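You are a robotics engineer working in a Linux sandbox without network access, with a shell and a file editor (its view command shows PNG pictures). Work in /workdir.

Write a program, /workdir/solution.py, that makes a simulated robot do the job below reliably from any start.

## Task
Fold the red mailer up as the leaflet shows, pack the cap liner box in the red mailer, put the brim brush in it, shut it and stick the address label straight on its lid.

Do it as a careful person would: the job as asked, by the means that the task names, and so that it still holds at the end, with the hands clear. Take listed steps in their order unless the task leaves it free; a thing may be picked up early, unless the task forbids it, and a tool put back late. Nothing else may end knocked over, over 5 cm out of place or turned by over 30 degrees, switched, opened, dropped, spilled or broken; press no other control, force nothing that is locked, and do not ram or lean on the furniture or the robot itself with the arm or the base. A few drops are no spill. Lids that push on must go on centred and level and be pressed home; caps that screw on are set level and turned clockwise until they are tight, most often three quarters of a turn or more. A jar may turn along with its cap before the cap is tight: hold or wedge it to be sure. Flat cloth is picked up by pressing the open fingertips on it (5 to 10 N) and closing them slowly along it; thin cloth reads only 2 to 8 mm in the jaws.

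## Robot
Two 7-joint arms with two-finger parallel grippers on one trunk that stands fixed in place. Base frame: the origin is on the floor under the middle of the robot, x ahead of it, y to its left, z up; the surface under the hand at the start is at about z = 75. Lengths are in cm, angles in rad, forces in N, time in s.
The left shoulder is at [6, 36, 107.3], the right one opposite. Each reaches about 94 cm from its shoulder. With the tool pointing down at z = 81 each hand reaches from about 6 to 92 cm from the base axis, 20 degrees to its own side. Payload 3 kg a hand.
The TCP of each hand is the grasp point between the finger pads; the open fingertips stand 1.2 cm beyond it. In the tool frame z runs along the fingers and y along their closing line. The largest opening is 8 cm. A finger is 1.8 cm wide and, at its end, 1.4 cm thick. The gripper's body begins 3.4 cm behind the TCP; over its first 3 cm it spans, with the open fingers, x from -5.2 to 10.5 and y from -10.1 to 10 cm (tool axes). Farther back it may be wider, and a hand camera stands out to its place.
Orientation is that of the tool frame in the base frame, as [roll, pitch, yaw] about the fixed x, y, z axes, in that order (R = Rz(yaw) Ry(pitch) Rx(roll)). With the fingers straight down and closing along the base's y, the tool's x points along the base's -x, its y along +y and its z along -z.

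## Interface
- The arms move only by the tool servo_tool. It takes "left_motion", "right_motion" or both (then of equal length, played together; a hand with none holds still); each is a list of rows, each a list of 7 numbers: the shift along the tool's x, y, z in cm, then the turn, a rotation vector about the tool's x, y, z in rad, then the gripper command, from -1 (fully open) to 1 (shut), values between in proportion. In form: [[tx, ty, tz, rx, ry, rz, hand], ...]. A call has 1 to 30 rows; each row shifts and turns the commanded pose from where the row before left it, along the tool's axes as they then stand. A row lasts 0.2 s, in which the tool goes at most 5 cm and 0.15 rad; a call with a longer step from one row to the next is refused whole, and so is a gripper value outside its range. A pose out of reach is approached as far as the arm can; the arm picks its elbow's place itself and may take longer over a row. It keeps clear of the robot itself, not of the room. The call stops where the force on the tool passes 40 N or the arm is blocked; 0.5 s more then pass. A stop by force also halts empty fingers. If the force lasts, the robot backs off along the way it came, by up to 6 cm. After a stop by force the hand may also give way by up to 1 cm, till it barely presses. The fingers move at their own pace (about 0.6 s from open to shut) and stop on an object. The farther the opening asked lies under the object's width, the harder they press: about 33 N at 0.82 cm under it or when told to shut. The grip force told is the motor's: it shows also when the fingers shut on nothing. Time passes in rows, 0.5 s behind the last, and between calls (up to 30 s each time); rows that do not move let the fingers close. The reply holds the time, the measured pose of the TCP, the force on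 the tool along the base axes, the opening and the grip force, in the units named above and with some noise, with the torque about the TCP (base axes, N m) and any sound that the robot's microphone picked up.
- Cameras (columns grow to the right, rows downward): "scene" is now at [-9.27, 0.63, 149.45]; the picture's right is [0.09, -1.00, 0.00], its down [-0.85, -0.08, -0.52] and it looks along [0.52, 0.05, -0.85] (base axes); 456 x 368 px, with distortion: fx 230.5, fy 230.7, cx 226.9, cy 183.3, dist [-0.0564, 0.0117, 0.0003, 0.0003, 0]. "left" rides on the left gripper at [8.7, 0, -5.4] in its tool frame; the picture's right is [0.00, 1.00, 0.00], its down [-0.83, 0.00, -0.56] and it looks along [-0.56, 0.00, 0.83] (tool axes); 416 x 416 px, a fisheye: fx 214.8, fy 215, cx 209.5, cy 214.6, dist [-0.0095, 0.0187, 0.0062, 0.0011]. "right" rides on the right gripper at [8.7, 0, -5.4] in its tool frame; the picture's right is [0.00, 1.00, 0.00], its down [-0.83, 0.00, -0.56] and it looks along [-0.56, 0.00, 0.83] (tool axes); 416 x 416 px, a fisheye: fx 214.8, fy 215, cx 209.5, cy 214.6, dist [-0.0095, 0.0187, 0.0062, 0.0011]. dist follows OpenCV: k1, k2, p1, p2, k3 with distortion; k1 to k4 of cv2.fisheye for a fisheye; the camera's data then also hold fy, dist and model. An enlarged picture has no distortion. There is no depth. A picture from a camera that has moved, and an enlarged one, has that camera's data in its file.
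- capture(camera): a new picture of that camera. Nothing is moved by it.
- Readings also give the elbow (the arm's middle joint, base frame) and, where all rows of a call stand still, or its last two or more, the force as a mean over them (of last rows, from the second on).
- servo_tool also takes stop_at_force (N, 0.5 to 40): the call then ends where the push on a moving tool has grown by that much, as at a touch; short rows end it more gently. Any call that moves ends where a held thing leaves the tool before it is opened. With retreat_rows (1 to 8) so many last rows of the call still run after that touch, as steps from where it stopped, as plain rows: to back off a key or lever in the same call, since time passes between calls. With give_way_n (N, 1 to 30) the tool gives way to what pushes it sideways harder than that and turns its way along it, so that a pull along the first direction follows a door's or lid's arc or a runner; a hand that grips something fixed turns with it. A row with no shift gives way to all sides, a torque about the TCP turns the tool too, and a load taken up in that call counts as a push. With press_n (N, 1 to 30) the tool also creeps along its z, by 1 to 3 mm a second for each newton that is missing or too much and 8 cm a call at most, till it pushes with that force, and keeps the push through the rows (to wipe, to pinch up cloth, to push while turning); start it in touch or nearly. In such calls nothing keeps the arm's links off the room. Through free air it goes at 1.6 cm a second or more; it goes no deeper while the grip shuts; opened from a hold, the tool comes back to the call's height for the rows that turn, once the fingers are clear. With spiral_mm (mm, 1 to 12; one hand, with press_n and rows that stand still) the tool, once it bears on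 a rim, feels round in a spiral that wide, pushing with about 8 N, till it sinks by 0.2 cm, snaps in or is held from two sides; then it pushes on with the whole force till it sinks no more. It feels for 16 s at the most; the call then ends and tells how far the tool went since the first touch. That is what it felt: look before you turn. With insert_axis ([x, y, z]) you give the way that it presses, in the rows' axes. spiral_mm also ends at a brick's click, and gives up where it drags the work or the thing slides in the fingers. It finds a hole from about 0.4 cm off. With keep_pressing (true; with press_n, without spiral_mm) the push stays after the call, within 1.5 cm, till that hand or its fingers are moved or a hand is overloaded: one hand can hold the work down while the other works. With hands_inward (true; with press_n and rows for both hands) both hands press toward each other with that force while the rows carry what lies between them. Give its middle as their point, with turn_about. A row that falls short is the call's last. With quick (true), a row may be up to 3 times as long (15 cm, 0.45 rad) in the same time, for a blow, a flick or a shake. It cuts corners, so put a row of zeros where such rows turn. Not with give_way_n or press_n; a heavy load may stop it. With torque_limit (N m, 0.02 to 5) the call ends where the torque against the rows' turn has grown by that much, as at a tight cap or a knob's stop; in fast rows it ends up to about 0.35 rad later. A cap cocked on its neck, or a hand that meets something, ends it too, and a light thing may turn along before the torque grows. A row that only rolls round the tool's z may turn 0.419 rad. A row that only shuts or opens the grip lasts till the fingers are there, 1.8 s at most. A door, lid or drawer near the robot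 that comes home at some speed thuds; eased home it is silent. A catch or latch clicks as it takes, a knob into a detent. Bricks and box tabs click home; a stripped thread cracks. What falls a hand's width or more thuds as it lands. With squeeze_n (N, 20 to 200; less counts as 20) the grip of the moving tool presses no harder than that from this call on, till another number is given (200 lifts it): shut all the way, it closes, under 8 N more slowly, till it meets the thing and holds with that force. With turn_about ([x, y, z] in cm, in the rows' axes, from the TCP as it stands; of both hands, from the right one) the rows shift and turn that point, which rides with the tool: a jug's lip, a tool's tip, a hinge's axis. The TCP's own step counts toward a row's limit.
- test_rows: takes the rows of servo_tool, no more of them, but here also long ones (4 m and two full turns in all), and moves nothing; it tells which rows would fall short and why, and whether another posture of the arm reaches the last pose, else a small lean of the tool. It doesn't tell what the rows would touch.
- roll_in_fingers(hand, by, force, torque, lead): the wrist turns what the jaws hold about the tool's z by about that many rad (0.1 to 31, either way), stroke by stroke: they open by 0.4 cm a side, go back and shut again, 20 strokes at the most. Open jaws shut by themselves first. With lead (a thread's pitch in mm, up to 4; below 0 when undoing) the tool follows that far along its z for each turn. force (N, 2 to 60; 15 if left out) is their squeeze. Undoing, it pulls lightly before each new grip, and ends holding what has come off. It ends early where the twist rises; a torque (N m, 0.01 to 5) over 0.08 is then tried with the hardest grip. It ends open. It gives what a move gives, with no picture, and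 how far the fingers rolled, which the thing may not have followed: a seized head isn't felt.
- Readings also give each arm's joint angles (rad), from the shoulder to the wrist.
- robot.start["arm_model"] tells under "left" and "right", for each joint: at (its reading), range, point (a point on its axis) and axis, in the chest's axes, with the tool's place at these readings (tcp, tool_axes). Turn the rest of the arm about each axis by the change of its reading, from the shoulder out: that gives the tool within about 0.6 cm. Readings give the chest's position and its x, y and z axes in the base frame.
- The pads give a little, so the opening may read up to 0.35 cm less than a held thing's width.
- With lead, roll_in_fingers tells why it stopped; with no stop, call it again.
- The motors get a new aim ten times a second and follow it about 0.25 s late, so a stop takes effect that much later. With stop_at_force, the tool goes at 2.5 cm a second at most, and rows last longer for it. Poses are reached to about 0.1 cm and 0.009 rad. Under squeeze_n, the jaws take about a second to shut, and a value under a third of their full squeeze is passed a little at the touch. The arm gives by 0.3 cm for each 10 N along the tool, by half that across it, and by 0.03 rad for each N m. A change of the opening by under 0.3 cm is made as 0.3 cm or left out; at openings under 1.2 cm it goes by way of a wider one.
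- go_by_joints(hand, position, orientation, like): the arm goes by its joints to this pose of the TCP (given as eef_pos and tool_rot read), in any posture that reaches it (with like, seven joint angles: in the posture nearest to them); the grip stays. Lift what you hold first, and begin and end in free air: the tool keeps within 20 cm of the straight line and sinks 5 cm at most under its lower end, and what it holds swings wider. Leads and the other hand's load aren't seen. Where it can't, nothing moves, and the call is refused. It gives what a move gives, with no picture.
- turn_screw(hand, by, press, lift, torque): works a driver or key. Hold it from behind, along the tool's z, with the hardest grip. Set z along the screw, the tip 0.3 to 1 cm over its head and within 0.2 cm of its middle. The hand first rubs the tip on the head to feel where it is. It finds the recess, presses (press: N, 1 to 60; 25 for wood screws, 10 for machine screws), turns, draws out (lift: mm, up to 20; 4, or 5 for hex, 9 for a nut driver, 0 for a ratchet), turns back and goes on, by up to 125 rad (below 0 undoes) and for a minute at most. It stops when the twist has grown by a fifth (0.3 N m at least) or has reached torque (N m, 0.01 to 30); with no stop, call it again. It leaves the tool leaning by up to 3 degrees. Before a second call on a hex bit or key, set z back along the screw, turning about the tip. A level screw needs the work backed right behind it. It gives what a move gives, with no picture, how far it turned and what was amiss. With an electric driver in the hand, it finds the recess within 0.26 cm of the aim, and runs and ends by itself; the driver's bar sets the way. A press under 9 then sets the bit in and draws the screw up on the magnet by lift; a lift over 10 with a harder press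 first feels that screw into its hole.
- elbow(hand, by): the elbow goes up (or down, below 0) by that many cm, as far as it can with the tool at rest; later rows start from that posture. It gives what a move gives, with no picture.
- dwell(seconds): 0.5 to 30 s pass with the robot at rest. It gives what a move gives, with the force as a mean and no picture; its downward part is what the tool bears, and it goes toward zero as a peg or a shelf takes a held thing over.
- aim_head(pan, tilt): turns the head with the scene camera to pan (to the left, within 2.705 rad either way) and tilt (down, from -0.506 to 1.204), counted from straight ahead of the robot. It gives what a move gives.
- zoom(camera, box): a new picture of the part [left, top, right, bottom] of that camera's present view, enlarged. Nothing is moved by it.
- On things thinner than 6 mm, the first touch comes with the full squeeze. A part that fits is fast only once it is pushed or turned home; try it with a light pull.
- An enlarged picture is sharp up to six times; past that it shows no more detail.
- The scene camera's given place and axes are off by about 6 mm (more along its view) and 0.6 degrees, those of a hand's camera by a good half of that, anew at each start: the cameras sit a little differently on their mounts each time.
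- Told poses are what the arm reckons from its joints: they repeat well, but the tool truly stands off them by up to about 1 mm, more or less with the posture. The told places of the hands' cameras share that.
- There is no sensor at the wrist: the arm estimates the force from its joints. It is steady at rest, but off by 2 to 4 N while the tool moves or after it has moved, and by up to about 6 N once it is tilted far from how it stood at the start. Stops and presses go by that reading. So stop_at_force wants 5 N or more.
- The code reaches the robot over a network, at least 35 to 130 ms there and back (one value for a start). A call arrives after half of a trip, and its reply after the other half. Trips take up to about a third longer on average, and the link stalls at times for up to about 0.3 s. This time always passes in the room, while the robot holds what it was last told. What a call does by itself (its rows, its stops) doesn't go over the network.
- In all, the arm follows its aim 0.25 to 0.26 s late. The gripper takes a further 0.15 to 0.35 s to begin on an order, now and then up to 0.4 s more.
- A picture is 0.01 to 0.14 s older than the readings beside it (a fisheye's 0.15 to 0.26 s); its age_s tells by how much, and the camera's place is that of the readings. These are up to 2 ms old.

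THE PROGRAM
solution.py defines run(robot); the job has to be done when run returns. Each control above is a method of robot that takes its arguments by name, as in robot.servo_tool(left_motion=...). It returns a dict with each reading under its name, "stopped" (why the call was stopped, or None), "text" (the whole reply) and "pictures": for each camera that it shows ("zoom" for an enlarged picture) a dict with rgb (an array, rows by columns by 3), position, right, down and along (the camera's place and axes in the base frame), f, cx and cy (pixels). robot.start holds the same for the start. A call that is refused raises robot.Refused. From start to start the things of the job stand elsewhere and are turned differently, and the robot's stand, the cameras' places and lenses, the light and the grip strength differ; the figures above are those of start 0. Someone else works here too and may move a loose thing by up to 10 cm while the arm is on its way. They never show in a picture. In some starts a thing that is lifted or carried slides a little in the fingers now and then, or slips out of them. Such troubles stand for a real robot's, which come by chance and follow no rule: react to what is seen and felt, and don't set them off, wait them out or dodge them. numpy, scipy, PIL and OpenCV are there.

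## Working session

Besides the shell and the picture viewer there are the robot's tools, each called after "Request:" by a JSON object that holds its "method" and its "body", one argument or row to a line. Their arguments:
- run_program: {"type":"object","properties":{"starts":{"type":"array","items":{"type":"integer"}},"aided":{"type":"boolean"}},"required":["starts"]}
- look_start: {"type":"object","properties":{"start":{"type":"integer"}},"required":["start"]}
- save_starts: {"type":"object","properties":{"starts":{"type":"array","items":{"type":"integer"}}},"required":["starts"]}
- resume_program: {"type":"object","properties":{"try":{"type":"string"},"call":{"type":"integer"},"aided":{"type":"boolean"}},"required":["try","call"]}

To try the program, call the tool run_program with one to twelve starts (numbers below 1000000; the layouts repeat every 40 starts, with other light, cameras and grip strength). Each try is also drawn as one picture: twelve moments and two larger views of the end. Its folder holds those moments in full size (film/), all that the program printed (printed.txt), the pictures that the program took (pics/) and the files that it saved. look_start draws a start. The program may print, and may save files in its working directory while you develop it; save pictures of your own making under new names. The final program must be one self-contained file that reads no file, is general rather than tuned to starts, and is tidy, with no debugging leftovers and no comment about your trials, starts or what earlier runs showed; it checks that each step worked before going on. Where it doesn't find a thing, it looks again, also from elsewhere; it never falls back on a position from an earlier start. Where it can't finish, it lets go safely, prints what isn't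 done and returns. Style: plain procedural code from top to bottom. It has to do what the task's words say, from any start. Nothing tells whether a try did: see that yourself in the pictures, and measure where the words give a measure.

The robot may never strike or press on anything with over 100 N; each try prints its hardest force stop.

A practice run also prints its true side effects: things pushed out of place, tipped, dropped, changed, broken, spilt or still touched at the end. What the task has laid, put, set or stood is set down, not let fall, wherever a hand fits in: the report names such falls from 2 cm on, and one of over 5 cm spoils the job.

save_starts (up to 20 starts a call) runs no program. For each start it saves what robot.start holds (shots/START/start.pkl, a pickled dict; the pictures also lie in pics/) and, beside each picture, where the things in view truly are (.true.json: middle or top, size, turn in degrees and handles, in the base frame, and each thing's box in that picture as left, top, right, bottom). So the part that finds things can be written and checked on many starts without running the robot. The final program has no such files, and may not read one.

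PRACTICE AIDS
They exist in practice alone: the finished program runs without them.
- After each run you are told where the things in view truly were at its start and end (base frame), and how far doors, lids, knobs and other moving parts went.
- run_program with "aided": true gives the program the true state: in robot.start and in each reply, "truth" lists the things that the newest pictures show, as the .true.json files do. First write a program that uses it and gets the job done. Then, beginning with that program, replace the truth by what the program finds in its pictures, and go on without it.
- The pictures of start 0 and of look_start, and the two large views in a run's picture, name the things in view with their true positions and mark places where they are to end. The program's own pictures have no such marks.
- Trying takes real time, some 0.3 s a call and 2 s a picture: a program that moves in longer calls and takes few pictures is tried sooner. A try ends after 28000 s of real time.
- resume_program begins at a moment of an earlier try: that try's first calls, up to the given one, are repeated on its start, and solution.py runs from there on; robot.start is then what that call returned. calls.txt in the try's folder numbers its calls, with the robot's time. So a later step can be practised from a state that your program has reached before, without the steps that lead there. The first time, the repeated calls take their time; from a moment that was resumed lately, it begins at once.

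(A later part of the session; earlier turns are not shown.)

```bash
cd /workdir; cat src/c_fold.py
```

```text
# ---------------------------------------------------------------- the flat blank

OUTLINE = [(s * x, y, 0) for s in (-1, 1) for x, y in ((10.1, -11), (21.45, -4.35), (21.45, 4.35), (12.5, 18.1), (6.8, 26.1))]


def spot(name):
    """Where the mailer stands for a stage: near the table's edge and clear of the board."""
    edge, board = S["edge"], S["board"]
    x = max(edge + 6.5, 50)
    far_right = np.interp(np.hypot(edge - 6, board + 36), [44, 58], [0, 1])
    far_left = np.interp(np.hypot(edge + 12, board - 9), [63, 69], [0, 1])
    feeder_beside = np.linalg.norm(apply(S["label"], [0, 4, 0])[:2] - [x, board - 4]) < 13
    return level(*{
        "flat": (edge + 7.5, board + 24, -90),
        "swing": (max(edge + 7.5 - 5.5 * far_right, 44), board + 24, -90 - 32 * far_right),
        "crease": (max(edge + 6.5, 48.5), board + 30, -70),
        "right": (x, board + 32 + 2.5 * feeder_beside, -90),
        "left": (max(x, 52), board + 19, -90),
        "erect": (x, board + 31, -108) if feeder_beside else (x, board + 27 + 3 * far_left, -90 + 10 * far_left),
    }[name])


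def in_corner(hand, frame, midway, corner):
    """Shut fingers standing on the table in a corner of the blank's outline, camera outward."""
    outward = midway[:3, :3].T @ [0, -SIGN[hand], 0]
    k = int(abs(outward[1]) > abs(outward[0]))
    camera = np.eye(3)[k] * np.sign(outward[k])
    half = np.array([1.3, 1.75] if k == 0 else [1.75, 1.3])
    return tool([*(corner + np.sign(corner) * half), 0.1], DOWN, np.cross(DOWN, camera), frame)


def awkwardness(ways):
    """Grows as the hands get out of easy reach, near each other or off the clear part of the table."""
    places = {hand: np.array([T[:2, 3] for T in ways[hand]]) for hand in HANDS}
    reach = np.array([np.linalg.norm(places[hand] - SHOULDER[hand], axis=1) for hand in HANDS])
    apart = min(np.linalg.norm(places[hand] + share * (SHOULDER[hand] - places[hand]) - places[OTHER[hand]], axis=1).min()
                for hand in HANDS for share in (0, 0.15, 0.3, 0.45))
    body = np.vstack([apply(T, [[11.5, 0, 0], [0, 10.5, 0], [0, -10.5, 0]]) for hand in HANDS for T in ways[hand]])
    depth, side = body[:, 0] - S["edge"], body[:, 1] - S["board"]
    astray = max(np.minimum(depth - 16, side - 47).max(), depth.max() - 45, 0)
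    return (0.2 * astray + 0.5 * max(reach.max() - 76, 0) ** 2 + 0.2 * max(37 - reach.min(), 0) + 0.15 * max(22 - apart, 0)
            + 0.001 * (reach.max() - apart))


def plan_slide(goal):
    """The best ways for two hands that cage the blank and take it toward goal.

    The fingers go a little farther than the blank should, for the play in their cage.
    """
    start, plans = S["mailer"], []
    pairs = (((-12.55, 5.07), (12.55, -5.07)), ((12.55, 5.07), (-12.55, -5.07)),
             ((-7.2, 19.9), (12.55, -5.07)), ((7.2, 19.9), (-12.55, -5.07)))
    turn = yaw_of(np.linalg.inv(start) @ goal)
    for share in (1, 0.7, 0.5, 0.35, 0.2):
        end = level(*goal[:2, 3], yaw_of(start) + share * turn + np.clip(turn, -2.5, 2.5))
        if share < 1:
            toward_board = end[1, 3] - apply(end, OUTLINE)[:, 1].min()
            end[1, 3] = S["board"] + max(toward_board + 3, 16)
        shift = end[:3, 3] - start[:3, 3]
        end[:3, 3] += 0.8 * shift / max(np.linalg.norm(shift), 1)
        frames = [between(start, end, u) for u in np.linspace(0, 1, 7)]
        for corners in pairs + tuple(pair[::-1] for pair in pairs):
            ways = {hand: [in_corner(hand, F, frames[3], np.array(corner)) for F in frames]
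                    for hand, corner in zip(HANDS, corners)}
            score = share - awkwardness(ways) - 0.03 * (max(y for _, y in corners) > 10)
            plans.append((score, ways, end))
    return max(plans, key=lambda plan: plan[0])[1:]


def slide_to_edge():
    """Slides the blank till its front wall stands out over the table's edge."""
    goal = spot("flat")
    for _ in range(8):
        overhang = S["edge"] - apply(S["mailer"], [5.5, -11, 0])[0]
        log(f"at {overhang:.1f} {S['mailer'][1, 3] - goal[1, 3]:.1f} {yaw_of(S['mailer']):.0f}", [])  #dev
        if 2.4 < overhang < 4.5 and abs(S["mailer"][1, 3] - goal[1, 3]) < 1.8 and gap(S["mailer"], goal)[1] < 0.12:
            return
        ways, end = plan_slide(goal)
        move({hand: [(raised(aim(hand), 1), 0), raised(ways[hand][0], 14)] for hand in HANDS})
        before = S["mailer"]
        look()
        if gap(before, S["mailer"])[0] < 0.5:
            move({hand: [raised(ways[hand][0], z) for z in (6, 1.5, 0.7, 0.35, 0.15, 0)] for hand in HANDS})
            move(ways, step=1.2, turn=0.08)
            S["mailer"] = end
            move({hand: [raised(aim(hand), z) for z in (1, 16)] for hand in HANDS})
            look()
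    raise Setback("the blank does not slide into place")


def bear_down(hand, T, force):
    """Lowers the hand, which is just above T, till it presses there with that force."""
    free, depth = S["force"][hand][2], force / 45
    for _ in range(5):
        go(hand, raised(T, -depth), step=0.3)
        load = S["force"][hand][2] - free
        if load > force - 3:
            log("hold", [hand])  #dev
            return
        depth += min((force - load) / 30, 0.4)
    raise Setback("there is nothing under the fingers to hold down")


def hold_down(hand, x, y, lean, opening, force):
    """Presses the fingertips on a flat panel, the wrist leaning outward."""
    s = SIGN[hand]
    T = tool([x, y, 0.3 + 0.75 * sind(lean)], [-s * sind(lean), 0, -cosd(lean)], [0, -s, 0])
    travel(hand, raised(T, 1), opening)
    bear_down(hand, T, force)


def on_front(hand, angle, radius, tilt=None, off=0.0):
    """Fingertips astride the front wall, radius from its hinge, camera outward."""
    s = SIGN[hand]
    tilt = 90 - angle if tilt is None else tilt
    across = np.array([0, cosd(tilt), sind(tilt)])
    tips = np.array([5.5 * s, -4.9 - radius * cosd(angle), 0.15 + radius * sind(angle)])
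    return tool(tips + off * across, [0, sind(tilt), -cosd(tilt)], -s * across)


def check_card_held(hand):
    if not 0.12 < S["width"][hand] < 0.6:
        raise Setback("the card is not in the fingers")


def lift_front():
    """Turns the overhanging front wall up with the lower finger and pinches it."""
    def under(angle):
        opening = np.interp(angle, [0, 30, 60], [5.6, 3.6, 1.6])
        return drawn_back(on_front("right", angle, 6.1, 30, opening / 2 - 0.15), -2), opening

    hold_down("left", -6, 4.3, 17, 8, 22)
    outside = shifted(under(0)[0], [0, -2.5, 0])
    travel("right", outside, 5.6, 0)
    go("right", under(-3), step=2)
    go("right", *map(under, range(0, 50, 5)), *[(on_front("right", 64, r, 38, 0.85), 2) for r in (4.2, 3.6)], step=1)
    S["fold"]["front"] = 58
    log("lifted")  #dev
    look("front")
    go("right", (on_front("right", 62, 3.6), 1.2))
    log("astride")  #dev
    jaws("right", 0, 2)
    log("pinch")  #dev
    check_card_held("right")
    S["fold"]["front"] = 62
    lift_off("left", 3)


def carry(hand, goal):
    """Moves the mailer by the wall that the hand holds."""
    T = goal @ np.linalg.inv(S["mailer"]) @ aim(hand)
    if max(np.divide(gap(S["mailer"], goal), (1.0, 0.05))) > 1:
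        go(hand, raised(aim(hand), 0.8), raised(T, 0.8), T, step=1.5, turn=0.08)
        S["mailer"] = goal
    log("carried", [hand])  #dev
    check_card_held(hand)


def swing_base():
    """Creases the back hinge by swinging the base over the lid, which is held down."""
    def swung(angle):
        hinge = S["mailer"] @ pose([0, 4.9, 0.15])
        turn = hinge @ pose([0, 0, 0], spin([1, 0, 0], -angle)) @ np.linalg.inv(hinge)
        return turn @ on_front("right", max(62 - angle, 20), 3.6)

    go("left", raised(aim("left"), 5))
    carry("right", spot("swing"))
    hold_down("left", -10, 16.2, 20, 1.5, 18)
    go("right", *map(swung, [*np.linspace(0, 104, 13), 104, *np.linspace(104, 57, 6)]), step=1.5)
    log("swung")  #dev
    lift_off("left", 3)
    go("left", shifted(aim("left"), [-5, 0, 16]), parked("left", 8, 25))
    go("right", *map(swung, np.linspace(57, 0, 7)), step=1.5)
    go("right", *[on_front("right", a, 3.6) for a in (62, 75, 90, 100, 108, 100, 90, 75, 62)], step=1.5)
    S["fold"].update(front=52, back=39)
    carry("right", spot("crease"))
    let_go("right")
    park("right", "left")


def post(y, z, side, lean=0.0, x=1.5):
    """Open fingers side by side along x, their leading edge at (y, z), the camera trailing."""
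    along = np.array([0, -side * sind(lean), -cosd(lean)])
    camera = np.array([0, side * cosd(lean), -sind(lean)])
    return tool(np.array([x, y, z]) + 0.85 * camera, along, np.cross(along, camera))


def post_on_wall(angle, radius, side, lean=0.0):
    """The post against the outside of the front (side -1) or back (side 1) wall."""
    give = np.interp(angle, [100, 140], [0, 0.15])
    return post(side * (4.9 + radius * cosd(angle) + 0.15 * sind(angle)),
                0.15 + radius * sind(angle) - 0.15 * cosd(angle) - give, side, lean)


def crease_front(top):
    way = [post(-11, 3.6, -1), post(-8, 4.4, -1), post(-6, 5.5, -1)]
    way += [post_on_wall(a, np.interp(a, [90, 130], [5.5, 5]), -1) for a in np.linspace(90, top, 10)]
    go("left", (shifted(way[0], [-6, 2, 12]), 7), raised(way[0], 6), way[0])
    go("left", *way, step=1)
    log("F")  #dev
    wait(6)
    go("left", *way[:2:-1], post(-8, 5.5, -1), post(-8, 14, -1, 0, -6), step=1.5)
    go("left", parked("left", 0))
    S["fold"]["front"] = 85


def crease_back(top):
    """Pushes the lid over to the front from behind, then presses the back wall itself."""
    def arc(angle, radius=18.5):
        lean = np.interp(angle, [20, 60], [12, 20])
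        return post(4.9 + radius * cosd(angle), radius * sind(angle), 1, lean, -0.5)

    angle = S["fold"]["back"]
    start = post(7.6 + 21.2 * cosd(angle), 21.2 * sind(angle) - 3.8, 1, 12, -0.5)
    low = [post_on_wall(a, 5.2, 1, np.interp(a, [130, 152], [20, 0])) for a in np.linspace(130, top, 7)]
    go("left", (shifted(start, [-10, -2, 17]), 7), shifted(start, [0, 0, 8]), start)
    go("left", *map(arc, np.linspace(angle - 8, 118, 10)), step=3)
    go("left", arc(124, 12), arc(131, 8), low[0], step=1.5)
    go("left", *low, step=0.3)
    log("B")  #dev
    wait(3)
    log("B")  #dev
    go("left", *low[::-1], post_on_wall(116, 5.2, 1, 16), arc(108, 12), arc(100), arc(85), step=2)
    go("left", post(14, 18, 1, 20, -0.5), post(15, 25, 1, 5, -4), parked("left", 5, 25), parked("left"), step=3)
    S["fold"]["back"] = 86


def raise_front_and_back():
    slide_to_edge()
    lift_front()
    swing_base()
    look("front", "back")
    hold_down("right", 17.5, 0, 20, 7, 24)
    crease_back(161)
    look("front", "back")
    crease_front(150)
    lift_off("right", 3)
    park("right")
    look("front", "back")


# ---------------------------------------------------------------- ears and side walls

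def grab_front(hand):
    """Pinches the front wall near one end and sets it upright."""
    def at(angle, radius=4.1):
        return leaned(on_front(hand, angle, radius), 20)

    angle = S["fold"]["front"]
    go(hand, (raised(at(angle, 8), 5), 3.5), at(angle, 8))
    go(hand, at(angle), step=2)
    jaws(hand, 0, 3)
    check_card_held(hand)
    go(hand, at((angle + 90) / 2), at(90), raised(at(90), -0.2), step=1)
    S["fold"]["front"] = 90
    log("grab", [hand])  #dev


def one_finger(hand, tip, lean, bearing):
    """One finger's end at tip, the wrist leaning outward, or to the front by bearing."""
    s = SIGN[hand]
    out = np.array([s * cosd(bearing), -sind(bearing), 0])
    across = np.array([s * sind(bearing), cosd(bearing), 0])
    return tool(tip + 4.7 * across, -out * sind(lean) - [0, 0, cosd(lean)], [out[1], -out[0], 0])


def fold_ears(hand, top=146):
    """Folds both ears of one side well past square, so that they spring back to it."""
    s = SIGN[hand]

    def behind(angle, end, radius, height):
        tip = [s * (8 + radius * cosd(angle) + 1.13 * sind(angle)), end * (1.13 * cosd(angle) - radius * sind(angle)), height]
        wall = S["fold"]["back" if end > 0 else "front"]
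        return spin([1, 0, 0], end * (wall - 90)) @ tip + [0, 4.9 * end, 0.15]

    def at_back_ear(angle):
        radius, height, lean, bearing = (np.interp(angle, [-12, 5, 20, 35, 50, 70, 100, 130], values) for values in (
            [3.8, 3.8, 3.8, 3.7, 3.5, 3.3, 3.3, 3.3], [4, 4, 4, 4, 3.9, 3.7, 3.4, 3.2],
            [40, 39, 36, 33, 29, 25, 22, 20], [33, 50, 62, 75, 85, 90, 90, 90]))
        return one_finger(hand, behind(angle, 1, radius, height), lean, bearing)

    angles = np.linspace(-30, top, 14)
    way = [one_finger(hand, behind(a, -1, 3.3, 3.2), 5, 90) for a in angles]
    travel(hand, shifted(way[0], [2 * s, 0, 0]), 8, 0)
    go(hand, *way, step=1.5)
    wait(4)
    go(hand, *way[-2:-6:-1], shifted(way[-6], [3 * s, 0, 1]), step=1.5)
    way = [at_back_ear(a) for a in angles]
    go(hand, shifted(way[0], [2.6 * s, -5, 1.5]), shifted(way[0], [2.6 * s, 0, 0.5]), step=3)
    go(hand, *way, step=1.5)
    wait(4)
    go(hand, *way[-2:-6:-1], shifted(way[-6], [4 * s, -1, 1]), step=1.5)
    S["fold"].update({hand + " front ear": 85, hand + " back ear": 85})
    log("ears", [hand])  #dev


def astride(hand, x, z, opening, lean=0.0, pad=1):
    """Closing across a side wall, camera to the front.

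    (x, z) is the end of the inner finger's pad, the outer one's (pad -1) or their middle (pad 0).
    """
    s = SIGN[hand]
    out = np.array([s * cosd(lean), 0, -sind(lean)])
    tips = np.array([s * x, -1.2, z]) + pad * out * opening / 2
    return tool(tips, [-s * sind(lean), 0, -cosd(lean)], -s * out), opening


def raise_side(hand, top):
    """Gets a finger under the side wall while the other hand lifts the mailer, and bends it up."""
    def under(angle):
        lean, inset = np.interp(angle, [45, 88], [40, 8]), np.interp(angle, [45, 70], [1.5, 2.2])
        return astride(hand, 8.32 + 12.75 * cosd(angle) - inset * sind(lean), 0.15 + 12.75 * sind(angle) - inset * cosd(lean),
                       np.interp(angle, [45, 88], [8, 4]), lean, -1)

    holder = OTHER[hand]
    held = aim(holder)
    travel(hand, astride(hand, 23, 4, 8, 40, -1)[0], 8)
    move({hand: [astride(hand, 23, 1.25, 8, 40, -1)], holder: [raised(held, 5.5)]}, step=1.2)
    go(hand, astride(hand, 19.9, 1.25, 8, 40, -1), step=1.5)
    go(holder, held, step=1)
    go(hand, *map(under, np.linspace(12, top, 9)), step=2)
    log("raised", [hand])  #dev
    low = 0.55 * top - 16
    go(hand, *map(under, np.linspace(top, low + 6, 5)), shifted(under(low)[0], [3 * SIGN[hand], 0, 0]), step=2.5)
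    S["fold"][hand + " outer"] = 0.55 * top - 5


def nudge_back(hand):
    """Tips the lid forward, so that the back wall springs back to upright."""
    s = SIGN[hand]

    def at(y, z, opening):
        return tool([4.5 * s, y, z], DOWN, [0, -s, 0]), opening

    go(hand, (shifted(raised(aim(hand), TABLE + 25 - aim(hand)[2, 3]), [0, 3, 0]), 8), at(10.5, 24, 8), at(10.5, 17.5, 8))
    go(hand, at(5, 18, 4), at(1.3 - 0.2 * S["fold"]["lid"], 18, 4), step=1.5)
    go(hand, at(6.5, 18, 8), at(6.5, 24, 8), parked(hand), step=3)


def roll_side(hand):
    """Pushes the side wall upright and rolls its inner half over the ears, between the jaws."""
    angle = S["fold"][hand + " outer"]
    x, z = 8.32 + 13.1 * cosd(angle), np.clip(12.7 * sind(angle) - 2.0, 1.6, 4.6)
    travel(hand, *astride(hand, max(x, 19.7) + 1.5, z, 4, 15), 0)
    go(hand, astride(hand, 19.7, z, 4, 15), astride(hand, 19, 5.3, 5, 15), astride(hand, 17.5, 7, 8, 15),
       astride(hand, 15, 8.3, 8, 10), astride(hand, 12, 9, 8, 5), astride(hand, 9, 9.3, 8), astride(hand, 7, 9, 8), step=1.5)
    go(hand, astride(hand, 5.5, 8.2, 8), astride(hand, 4.8, 6.5, 8), step=1)
    go(hand, astride(hand, 4.6, 5, 7), astride(hand, 5, 3.6, 5), astride(hand, 5.8, 3.2, 2.7), step=0.7)
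    S["fold"].update({hand + " " + part: 90 for part in ("outer", "top", "inner")})
    log("cage", [hand])  #dev


def latch_side(hand):
    """Squeezes the rolled wall to its thickness and presses it down till its tabs click.

    The fingers rise as they squeeze, so that the tabs do not jam on the base.
    """
    def at(z, opening):
        return astride(hand, 7.9, z, opening, pad=0)

    words = go(hand, at(2.3, 2.6), at(2.3, 2.1), step=0.4)
    for _ in range(5):
        words += go(hand, at(2.8, 1.4), *[at(3.1, 0.75)] * 4, step=0.12)
        if S["width"][hand] < 1.2:
            words += go(hand, at(1.7, 0.75), step=0.15)
            words += jaws(hand, 1.2, 3)
            words += go(hand, at(2.1, 1.2), *[at(1.35, 1.2)] * 2, step=0.15)
        log("press", [hand])  #dev
        if "click" in words:
            break
        words += go(hand, *[at(2.3, 1.6)] * 2, step=0.3)
    words += go(hand, at(2.2, 1.3), at(2.6, 3.5), at(9, 3.5), step=1.5)
    return "click" in words


def lid_frame(lid):
    """x along the lid's hinge, y along the lid, z toward its inside."""
    back = S["fold"]["back"]
    return S["mailer"] @ pose([0, 4.9 + 6.1 * cosd(back), 0.15 + 6.1 * sind(back)], spin([1, 0, 0], back + lid))


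def on_tuck(hand, lid, tuck):
    s = SIGN[hand]
    out = np.array([0, cosd(tuck), sind(tuck)])
    T = tool([3.6 * s, 9.46, 0] + 3.3 * out, -out, s * np.cross([1, 0, 0], out), lid_frame(lid))
    return leaned(T, 24)


def pinch_tuck(hand):
    T = on_tuck(hand, S["fold"]["lid"], S["fold"]["tuck"])
    go(hand, (raised(aim(hand), max(TABLE + 26 - aim(hand)[2, 3], 0)), 6), drawn_back(T, 6))
    go(hand, T, step=2)
    jaws(hand, 0, 4)
    log("tuck", [hand])  #dev
    check_card_held(hand)


def erect_sides():
    if S["mailer"][0, 3] < 52:
        grab_front("right")
        look()
        carry("right", spot("right"))
        let_go("right")
        park("right", "left")
        look("front")
    grab_front("left")
    look()
    carry("left", spot("right"))
    park("right")
    look("back")
    fold_ears("right")
    raise_side("right", 58)
    park("right")
    let_go("left")
    park("left")
    look("front", "back", "right front ear", "right back ear", "right outer")

    grab_front("right")
    look()
    carry("right", spot("left"))
    park("left")
    look("back")
    fold_ears("left")
    raise_side("left", 70)
    nudge_back("left")
    look("back", "left front ear", "left back ear", "left outer")
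    roll_side("left")
    say("CLICK", latch_side("left"))  #dev
    park("left")
    carry("right", spot("erect"))
    let_go("right")
    park("right", "left")
    look("back", "lid", "right outer")

    pinch_tuck("left")
    look("right outer")
    roll_side("right")
    say("CLICK", latch_side("right"))  #dev
    park("right")
    look("back", "lid")


# ---------------------------------------------------------------- the lid

def crease_wing(hand, top=158):
    s = SIGN[hand]
    frame = lid_frame(S["fold"]["lid"])

    def behind(angle):
        lean, dip = np.interp(angle, [30, 100], [45, 35]), np.interp(angle, [-10, 40, 150], [0, 15, 28])
        along = spin([1, 0, 0], dip) @ [-s * sind(lean), -cosd(lean), 0]
        axes = tool([0, 0, 0], along, [-1, 0, 0], np.eye(4))[:3, :3]
        normal = np.array([s * sind(angle), 0, -cosd(angle)])
        clear = 0.15 + 0.85 * abs(normal @ axes[:, 0]) + 1.3 * abs(normal @ axes[:, 1])
        return tool([s * (7.2 + 4 * cosd(angle)), 5.6, 4 * sind(angle)] + clear * normal, along, [-1, 0, 0], frame)

    way = [behind(a) for a in np.linspace(-25, top, 13)]
    travel(hand, shifted(way[0], [3 * s, 0, 3]), 0, 2)
    go(hand, *way, step=1.2)
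    log("wing")  #dev
    wait(4)
    go(hand, *way[:5:-1], shifted(way[6], [4 * s, 0, 3]), step=1.5)
    S["fold"][hand + " wing"] = 90


def hold_side(force=20):
    """Lays the right fingers on the right wall's top and bears down on it."""
    T = tool([7.9, 0, 7.28], [-sind(80), 0, -cosd(80)], [0, 1, 0])
    go("right", (raised(aim("right"), max(TABLE + 18 - aim("right")[2, 3], 0)), 7),
       tool([21, -5, 18], DOWN, [-1, 0, 0]), shifted(T, [6, 0, 5]), raised(T, 1.5))
    bear_down("right", raised(T, 0.2), force)


def leave_side():
    A = aim("right")
    go("right", raised(A, 0.5), raised(A, 1.5), shifted(A, [6, 0, 7]), tool([21, -5, 18], DOWN, [-1, 0, 0]), parked("right"))


def prepare_lid():
    """Folds the wings and the tuck, and bends the lid back out of the way."""
    crease_wing("right")
    park("right")
    let_go("left", 5)
    park("left")
    look("lid", "right wing")
    pinch_tuck("right")
    crease_wing("left")
    let_go("right", 5)
    park("left", "right")
    look("lid", "left wing", "right wing")
    hold_side()
    pinch_tuck("left")
    go("left", *[on_tuck("left", -a, a) for a in (*np.linspace(0, 110, 12), *np.linspace(100, 62, 5))], step=1.5)
    S["fold"].update(lid=-59, tuck=55)
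    let_go("left", 5)
    go("left", parked("left", 10, 24), parked("left"))
    leave_side()
    look("lid", "tuck")


def shut_lid():
    """Brings the lid over with the tuck bent in between the open jaws, and presses it home."""
    def point(lid, y, z):
        return apply(np.linalg.inv(S["mailer"]) @ lid_frame(lid), [0.5, y, z])

    def tuck_face(lid, tuck, radius):
        return point(lid, 9.46 + radius * cosd(tuck) + 0.15 * sind(tuck), radius * sind(tuck) - 0.15 * cosd(tuck))

    def straddle(front_pad, tilt, opening, off=0.0):
        across = np.array([0, cosd(tilt), sind(tilt)])
        return tool(front_pad + (off + opening / 2) * across, [0, sind(tilt), -cosd(tilt)], across), opening

    def pushing(lid, tuck, radius=4.6, opening=3.0):
        return straddle(tuck_face(lid, tuck, radius), -15, opening, 1.35 if lid + tuck < 75 else 0)

    def squeezing(lid, tuck, on_lid):
        pad = tuck_face(lid, tuck, 3.25)
        span = point(lid, on_lid, -0.15) - pad
        return straddle(pad, np.degrees(np.arctan2(span[2], span[1])), np.linalg.norm(span))

    def pressing(lid, on_lid=4.7, tilt=0, opening=7.5):
        return straddle(point(lid, on_lid, -0.15), tilt, opening, -opening)

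    lid, tuck = S["fold"]["lid"], S["fold"]["tuck"]
    hold_side()
    travel("left", *pushing(lid, tuck - 25), 0)
    go("left", pushing(lid, tuck), pushing(-48, 72), pushing(-35, 82), pushing(-20, 86, 4.6, 3.5),
       pushing(-8, 86, 3.3, 5), pushing(8, 90, 3.3, 5), step=1.2)
    go("left", squeezing(22, 98, 7), squeezing(34, 108, 5.2), squeezing(45, 119, 4.4), step=0.7)
    go("left", squeezing(52, 122, 4), squeezing(58, 120, 3.8), squeezing(65, 113, 3.8), step=0.4)
    log("l65")  #dev
    go("left", pressing(67, 4, 8, 7), pressing(74, 4.7, 3), step=0.7)
    go("left", pressing(80), pressing(85), pressing(90), raised(pressing(92)[0], -0.3), step=0.25)
    log("press")  #dev
    S["fold"].update(lid=91, tuck=89)
    lift_off("left", 6)
    park("left")
    leave_side()
    look("lid")
```

```bash
cd /workdir; cat src/d_pack.py; cat src/z_dev.py; cat src/y_truth.py; cat dev/vt.py dev/v4.py
```

```text
# ---------------------------------------------------------------- packing

def hand_points(opening):
    """Points on the outside of a gripper and its camera, in the tool's frame."""
    points = [(x, y, z) for x in (-2.2, 0, 2.2) for y in np.linspace(-10.2, 10.2, 11) for z in (-3.5, -6, -9)]
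    points += [(x, y, z) for x in (7.4, 9.4, 11.4) for y in (-2.1, 2.1) for z in (-4.6, -8.2)]
    points += [(-5.2, y, z) for y in (-1.6, 1.6) for z in (-5, -8.5)]
    points += [(x, s * (opening / 2 + y), z) for x in (-0.9, 0.9) for s in (-1, 1) for y, z in ((0, 1.2), (1.4, 1.2), (2.6, -2.4))]
    return np.array(points)


def room(T, opening, blocks):
    """How near a hand that comes in along its fingers to T gets to any (frame, size) block."""
    points = np.vstack([apply(drawn_back(T, d), hand_points(opening)) for d in (0, 1, 2, 3.5, 5)])
    nearest = np.inf
    for frame, size in blocks:
        outside = np.abs(apply(np.linalg.inv(frame), points)) - np.array(size) / 2
        nearest = min(nearest, np.where(outside.max(1) > 0, np.linalg.norm(outside.clip(0), axis=1), outside.max(1)).min())
    return nearest


def plan_pick(name, packed):
    """The hand and the grasp that keep best clear of the other things and within reach."""
    length, width, height = SIZE[name]
    end, slant = (3.8, 21) if name == "liner" else (0, 0)
    blocks = [(raised(S[other], -SIZE[other][2] / 2), SIZE[other]) for other in ("liner", "brush") if other not in (name, *packed)]
    blocks += [(S["label"] @ pose([0, 4.0, -3.75]), (12, 11.8, 7.5)), (S["label"] @ pose([0, -1.5, -0.3]), (10.5, 0.9, 0.6)),
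               (S["label"], SIZE["label"]), (S["mailer"] @ pose([0, 0, 3.2]), (17, 10.2, 6.4))]
    plans = []
    for hand in HANDS:
        for flip in (0, 180):
            foot = S[name] @ pose([0, 0, -height], spin([0, 0, 1], flip))
            natural = foot[:2, 0] @ unit([-1, -SIGN[hand]])
            for tilt in (0, -5, 5, -10, 10):
                lowest = (width / 2 + 2.35) * abs(sind(tilt)) + 0.9 * sind(slant)
                along = spin([1, 0, 0], tilt) @ [-sind(slant), 0, -cosd(slant)]
                T = tool([end, -0.05 * tilt, max(0.25 + lowest, 0.7)], along, spin([1, 0, 0], tilt) @ [0, -1, 0], foot)
                wrist = drawn_back(T, 20)[:2, 3]
                over = apply(S["mailer"], [SIGN[hand] * end, -2, 0])[:2]
                reach = max(np.linalg.norm(place - SHOULDER[hand]) for place in (wrist, over))
                score = (min(room(T, width + 2, blocks), 1.2) - 0.02 * abs(tilt) - 0.02 * reach
                         - 0.5 * max(reach - 77, 0) - 10 * max(-0.1 - natural, 0))
                plans.append((score, hand, T, end))
    say("plan", name, [(round(p[0], 2), p[1]) for p in sorted(plans, key=lambda plan: -plan[0])[:3]])  #dev
    return max(plans, key=lambda plan: plan[0])[1:]


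def pack(name, packed, height):
    """Takes a thing across its width and sets it down in the mailer with the fingertips at height."""
    width = SIZE[name][1]
    hand, T, end = plan_pick(name, packed)
    s = SIGN[hand]
    go(OTHER[hand], tool([SIGN[OTHER[hand]] * 24, -4, 26], DOWN, [0, s, 0]) if hand == "right" else
       tool([S["edge"] + 4, S["board"] - 42, TABLE + 28], DOWN, [-1, 0, 0], np.eye(4)))
    travel(hand, drawn_back(T, 12), width + 2, 0)
    look_at(name, hand)
    go(hand, drawn_back(T, 4), step=3)
    go(hand, T, step=1.2)
    jaws(hand, 0, 6, squeeze_n=20)
    log("gripped", [hand])  #dev
    go(hand, drawn_back(T, 3), drawn_back(T, 11), step=2)
    goal = tool([s * end, 0.35, height], [0, sind(7), -cosd(7)], [0, -s, 0])
    travel(hand, drawn_back(goal, 9), 0, 1)
    look()
    go(hand, goal, step=1)
    log("down", [hand])  #dev
    jaws(hand, width + 0.6, 4, squeeze_n=200)
    go(hand, drawn_back(goal, 9), step=1.5)
    S[name] = S["mailer"] @ pose([0, 0.35, 2.0 if name == "liner" else 3.8])
    park(hand)
    look()


# ---------------------------------------------------------------- the label

def nipping(frame, y, z, pitch=32):
    """Fingertips at (0, y, z) of frame, pointing along its y and down, one above the other."""
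    return tool([0, y, z], [0, cosd(pitch), -sind(pitch)], [0, -sind(pitch), -cosd(pitch)], frame)


def facing_robot(T, height):
    """Straight down over the place of T, the camera toward the robot."""
    return tool([*T[:2, 3], TABLE + height], DOWN, [0, 1, 0], np.eye(4))


def take_label(pitch=50):
    """Lifts the end that stands out from the feeder, pinches it and peels the label off."""
    def under(angle, opening):
        end = nipping(S["label"], -1.95 - 2.3 * cosd(angle), 2.3 * sind(angle), pitch)
        return end @ pose([0, -opening / 2, 1.36]), opening

    above = nipping(S["label"], -6, 11, pitch)
    go("right", (raised(aim("right"), max(TABLE + 24 - aim("right")[2, 3], 0)), 4), facing_robot(above, 22), above)
    go("right", nipping(S["label"], -4.5, 4, pitch))
    look_at("label", "right")
    go("right", nipping(S["label"], -4.5, -0.3, pitch), under(-10, 4), step=1)
    go("right", *[under(a, np.interp(a, [0, pitch], [4, 1.2])) for a in np.linspace(0, pitch, 5)], step=0.5)
    go("right", (under(pitch, 0)[0], 0), (under(pitch, 0)[0], 0))
    log("nipped", ["right"])  #dev
    go("right", *[nipping(S["label"], y, z, pitch) for y, z in ((-2.4, 1.4), (-2.2, 2.5), (-1.9, 4), (-1.9, 6))], step=0.6)
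    go("right", nipping(S["label"], -4, 14, pitch), step=2)
    log("peeled", ["right"])  #dev
    if S["label"][0, 1] < 0.5:
        go("right", facing_robot(aim("right"), 24))


def stick_label():
    """Rolls the label onto the lid from its far end, pins it, lets go and presses it on."""
    target = S["mailer"] @ pose([2.7, 0.17, 6.4])

    def laid(length):
        free = 7 - length
        slope = 32 + 5 * free / 7
        return nipping(target, 4.25 - length - free * cosd(slope), free * sind(slope))

    def dab(x, y, z):
        out = unit([-1, 1, 0])
        return tool([x, y, z + 0.41 + 0.035 * (y - 3)], -out * sind(28) - [0, 0, cosd(28)], [out[1], -out[0], 0])

    go("right", raised(laid(0), 7), step=3)
    look()
    go("right", raised(laid(0), 1), step=2)
    go("right", *map(laid, (0, 1.5, 3, 4.5)), step=0.4)
    travel("left", dab(2.2, 3, 7.4), 0, 2)
    go("left", dab(2.2, 3, 6.0), step=0.3)
    log("pin")  #dev
    held = aim("right")
    go("right", (shifted(held, [0, 0.3, 0.5]), 1.2))
    go("right", shifted(held, [0, -3.5, 0.5]), step=0.4)
    go("right", shifted(held, [8, -6, 8]))
    for y in (3.6, 2.2, 0.8, -0.6, -2, -3.2):
        go("left", raised(aim("left"), 1.2), dab(2.7, y, 7.2), dab(2.7, y, 6.4), dab(2.7, y, 6.0), step=1)
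        log("dab", ["left"])  #dev
    lift_off("left", 6)
    park("left", "right")
    look()


# ---------------------------------------------------------------- the job

def run(robot):
    S.update(robot=robot, at={}, force={}, width={})
    read(robot.start)
    S.update(aim=dict(S["at"]), opening=dict(S["width"]))
    survey()
    raise_front_and_back()
    erect_sides()
    prepare_lid()
    pack("liner", (), 4.0)
    pack("brush", ("liner",), 2.9)
    shut_lid()
    take_label()
    stick_label()


# ---------------------------------------------------------------- development only
import pickle
SHORT = {"front wall": "front", "back wall": "back", "lid": "lid", "tuck flap": "tuck"}
for _h in HANDS:
    SHORT.update({f"{_h} lid wing": _h + " wing", f"{_h} front ear": _h + " front ear", f"{_h} back ear": _h + " back ear",
                  f"{_h} outer wall": _h + " outer", f"{_h} wall top": _h + " top", f"{_h} inner wall": _h + " inner"})
ABB = {"front": "F", "back": "B", "lid": "lid", "tuck": "tuck"}
for _h in HANDS:
    ABB.update({f"{_h} {a}": _h[0].upper() + b for a, b in (("wing", "w"), ("front ear", "f"), ("back ear", "b"), ("outer", "o"), ("top", "t"), ("inner", "i"))})
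NAMES = {"liner": "cap liner box", "brush": "brim brush", "label": "address label"}
TRUTH = {}


def say(*a):
    with open("log.txt", "a") as f: print(*a, file=f)


def fmt(v, n=1):
    return "[" + ",".join(f"{x:.{n}f}" for x in np.ravel(v)) + "]"


def take_truth(r):
    for t in r.get("truth") or []: TRUTH[t["name"]] = t


def true_folds():
    return {v: TRUTH["red mailer " + k]["now"] for k, v in SHORT.items() if "red mailer " + k in TRUTH}


def true_mailer():
    m = TRUTH["red mailer"]
    return level(*m["centre"][:2], m["yaw"])


def true_thing(k):
    t = TRUTH[NAMES[k]]
    return level(*t["centre"][:2], t["yaw"], np.mean(t["foot_top_z"]) if k == "label" else t["foot_top_z"][1])


def heard(r):
    take_truth(r)
    for line in r["text"].split("\n"):
        if "click" in line or "thud" in line or "crack" in line: say("  >>", S["call"], line[:80])
    for k in r:
        if k.startswith(("left hand", "right hand")): say("  !!", S["call"], k, r[k][:110])
    if r["stopped"]: say("  STOP", S["call"], r["stopped"][:110])
    with open("track.txt", "a") as f:
        print(r["time"], *[x for h in HANDS for x in r[h + "_joint angles"]], file=f)


def log(tag, hands=HANDS):
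    r = S["last"]; take_truth(r); Fi = np.linalg.inv(S["mailer"])
    s = f"[{tag}] #{S.get('call')} "
    for h in hands:
        s += f"{h[0].upper()}{fmt((Fi @ S['at'][h] @ [0, 0, 1.2, 1])[:3])} f{fmt(Fi[:3, :3] @ S['force'][h], 0)} w{S['width'][h]} "
    if "red mailer" in TRUTH:
        D = Fi @ true_mailer(); m = TRUTH["red mailer"]
        s += f"d{fmt(D[:2, 3], 2)}{yaw_of(D):.1f} " + (f"tilt{m['tilt']} " if (m.get("tilt") or 0) > 1 else "")
        now = true_folds(); old = S.setdefault("logged", {})
            if abs(v - old.get(k, 0)) > 1.5: s += f"{ABB[k]}={v:.0f} "; old[k] = v
    say(s)


def keep(kind, views, **more):
    for v in views.values():
        v["rgb"] = np.ascontiguousarray(v["rgb"])
    n = S["kept"] = S.get("kept", 0) + 1
    state = {k: S[k] for k in ("mailer", "edge", "board", "liner", "brush", "label") if k in S}
    pickle.dump(dict(kind=kind, views=views, truth=dict(TRUTH), at=dict(S["at"]), width=dict(S["width"]), time=S["last"]["time"],
                     q={h: S["last"][h + "_joint angles"] for h in HANDS}, fold=dict(S.get("fold", {})), **state, **more), open(f"look{n:02d}.pkl", "wb"))


class Tape:
    """records the replies; replays those of an earlier try up to the resumed call"""
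    def __init__(s, robot, path=None, upto=0):
        s.robot, s.Refused, s.old, s.n, s.upto = robot, robot.Refused, [], 0, upto
        if path:
            import glob
            with open(glob.glob(f"/workdir/runs/{path}*/tape.pkl")[0], "rb") as f:
                for _ in range(upto + 1): s.old.append(pickle.load(f))
        s.out = open("tape.pkl", "wb")
        s.start = s.pass_on("start", {}, lambda: robot.start)

    def pass_on(s, name, kw, call):
        if s.old:
            was, _, reply = s.old.pop(0)
            assert was == name, (s.n, was, name)
            for p in (reply.get("pictures") or {}).values(): p["rgb"] = cv2.imdecode(p["rgb"], 1)
            if not s.old: say("--- resumed")
        else:
            reply = call()
        copy = dict(reply); copy["pictures"] = {k: dict(p, rgb=cv2.imencode(".png", p["rgb"])[1]) for k, p in (reply.get("pictures") or {}).items()}
        pickle.dump((name, kw, copy), s.out); s.out.flush(); S["call"] = s.n; s.n += 1
        return reply

    def __getattr__(s, name):
        return lambda **kw: s.pass_on(name, kw, lambda: getattr(s.robot, name)(**kw))


REPLAY = (None, 0)


# ---------------------------------------------------------------- truth in place of vision
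SIZE = {"liner": (10.5, 4.5, 1.7), "brush": (9, 3.2, 1.8), "label": (6, 8.5, 0)}
PICS = True


def project(pic, P):
    P = np.asarray(P, float) - np.asarray(pic["position"])
    return np.array([pic["f"] * (P @ pic["right"]) / (P @ pic["along"]) + pic["cx"], pic["f"] * (P @ pic["down"]) / (P @ pic["along"]) + pic["cy"]])


def snap(cam):
    r = S["robot"].capture(camera=cam); take_truth(r)
    return r["pictures"][cam]


def scene_zoom(P, half):
    u, v = np.clip(project(S["scene"], P), half, [456 - half, 368 - half])
    r = S["robot"].zoom(camera="scene", box=[int(x) for x in (u - half, v - half, u + half, v + half)]); take_truth(r)
    return r["pictures"]["zoom"]


def survey():
    take_truth(S["robot"].start)
    S["scene"] = S["robot"].start["pictures"]["scene"]
    S["mailer"] = true_mailer(); S["fold"] = {k: 0.0 for k in ABB}
    for k in NAMES: S[k] = true_thing(k)
    r = min(LAY, key=lambda r: np.hypot(r[0] - S["mailer"][0, 3], r[1] - S["mailer"][1, 3]) + np.hypot(r[3] - S["liner"][0, 3], r[4] - S["liner"][1, 3]) / 10)
    S["edge"] = E = r[2]; B = level(r[3], r[4], r[5])
    c = apply(B, [[i * 7.5, j * 16.5, 0] for i in (-1, 1) for j in (-1, 1)])[:, :2]; c = c[np.argsort(-c[:, 1])[:2]]; c = c[np.argsort(c[:, 0])]
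    S["board"] = float(max(np.interp([E + 1, E + 19], c[:, 0], c[:, 1])))
    say("edge", E, "board", round(S["board"], 1))
    middle = apply(S["mailer"], [0, 3, 0])
    for k, (dx, dy, yaw, z) in enumerate(((-10, 17, 0, 30), (-3, 20, 45, 22), (0, 22, 90, 26))):
        move({h: [tool(middle + [dx, -SIGN[h] * dy, z], DOWN, spin([0, 0, 1], SIGN[h] * yaw) @ [0, 1, 0], np.eye(4))] for h in HANDS})
        look()
    log("surveyed", [])


def look(*hinges):
    wait(0.5); take_truth(S["last"])
    if PICS:
        views = {h: snap(h) for h in HANDS}
        views["scene"] = scene_zoom(apply(S["mailer"], [0, 5, 3]), 70)
        keep("look", views, hinges=hinges)
    log("look", [])
    S["mailer"] = true_mailer()
    S["fold"].update(true_folds())


def look_at(name, hand):
    wait(0.5); take_truth(S["last"])
    if PICS:
        keep(name, {hand: snap(hand), "scene": scene_zoom(S[name][:3, 3], 45)})
    say("look_at", name, fmt((np.linalg.inv(S[name]) @ true_thing(name))[:3, 3], 2))


_run = run


def run(robot):
    try:
        _run(Tape(robot, *REPLAY))
    except Setback as e:
        import traceback
        log("SETBACK " + str(e)); say(" < ".join(f"{f.name}:{f.lineno}" for f in traceback.extract_tb(e.__traceback__)[::-1][:4]))
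    for k in NAMES:
        D = np.linalg.inv(true_mailer()) @ true_thing(k); say(k, fmt(D[:3, 3], 2), round(yaw_of(D), 1))
    say(" ".join(f"{ABB[k]}={v:.0f}" for k, v in true_folds().items()))
"""offline bench for the vision"""
import pickle,glob,sys,numpy as np,cv2,os
sys.path.insert(0,'/workdir/dev')
def load(files=('a_core.py','b_see.py','b_find.py','z_dev.py')):
    g={}; exec(''.join(open('/workdir/src/'+f).read() for f in files if os.path.exists('/workdir/src/'+f)),g)
    g['say']=lambda *a:None
    g['S']['correction']={c:np.eye(4) for c in('left','right','scene')}
    return g
_el={}
def elbows(run):
    if run not in _el:
        d={}
        with open(f'/workdir/runs/{run}/tape.pkl','rb') as f:
            while 1:
                try: n,k,r=pickle.load(f)
                except EOFError: break
                if 'left_elbow' in r: d[r['time']]={h:np.array(r[h+'_elbow']) for h in('left','right')}
        _el[run]=d
    return _el[run]
def look(g,run,i):
    L=pickle.load(open(f'/workdir/runs/{run}/look{i:02d}.pkl','rb')); S=g['S']
    if 'elbow' not in L:
        try: L['elbow']=elbows(run)[L['time']]
        except Exception:
            import geo; L['elbow']={h:geo.fk(h,np.array(L['q'][h]))[1][3] for h in('left','right')}
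    S.update(at=L['at'],width=L['width'],elbow=L['elbow']); g['TRUTH'].clear(); g['TRUTH'].update(L['truth'])
    return L,[g['prepare'](c,p) for c,p in L['views'].items()]
def count(run): return len(glob.glob(f'/workdir/runs/{run}/look*.pkl'))
def draw(g,v,mailer,fold,size=420):
    im=(255*(v['rgb']/255.)**.7).astype(np.uint8); im[v['blind']>0]//=2; im[v['blind']>0,2]+=50
    k=size/im.shape[0]; im=cv2.resize(im,None,fx=k,fy=k,interpolation=cv2.INTER_CUBIC)
    for n,P,s in g['faces'](v,g['panel_frames'](mailer,fold)):
        cv2.polylines(im,[np.int32(16*((g['project'](v,P).clip(-900,900)+.5)*k-.5))],True,(0,255,0),1,cv2.LINE_AA,4)
    w=im.shape[1]; return im[:,(w-size)//2:(w-size)//2+size]
from vt import *
import time
g=load(); S=g['S']; H=g['HINGES']
def tstate():
    f={k:0 for k in H}; f.update(g['true_folds']()); M=g['true_mailer']()
    return np.r_[M[:2,3],g['yaw_of'](M),[f[k] for k in H]]
def calib(run):
    S['correction']={c:np.eye(4) for c in('left','right','scene')}
    V=[]
    for i in (1,2,3):
        L,v=look(g,run,i); V+=v if i==1 else v[:2]
    T=tstate(); s0=T.copy(); s0[:3]=(T[0]+9,T[1]-7,0); s0[3:]=0
    s=g['search_pose']([V[0],V[1],V[2]],s0,18,180); g['weigh_pixels'](V,s); c=s[:3]-T[:3]
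    s,e,q=g['fit_edges'](V,s,s0,True)
    return s,T,e,q,c
if __name__=='__main__':
  for run in sys.argv[1:]:
    t=time.time(); s,T,e,q,c=calib(run); d=s-T; d[2]=(d[2]+180)%360-180; c[2]=(c[2]+180)%360-180
    print(run,np.round(c,1),np.round(d[:3],2),np.round(e[:3],2),round(q,2),'h',np.abs(d[3:]).max().round(1),'bias',S['fit'][0][18:].round(1),S['fit'][1],round(time.time()-t,1))
```

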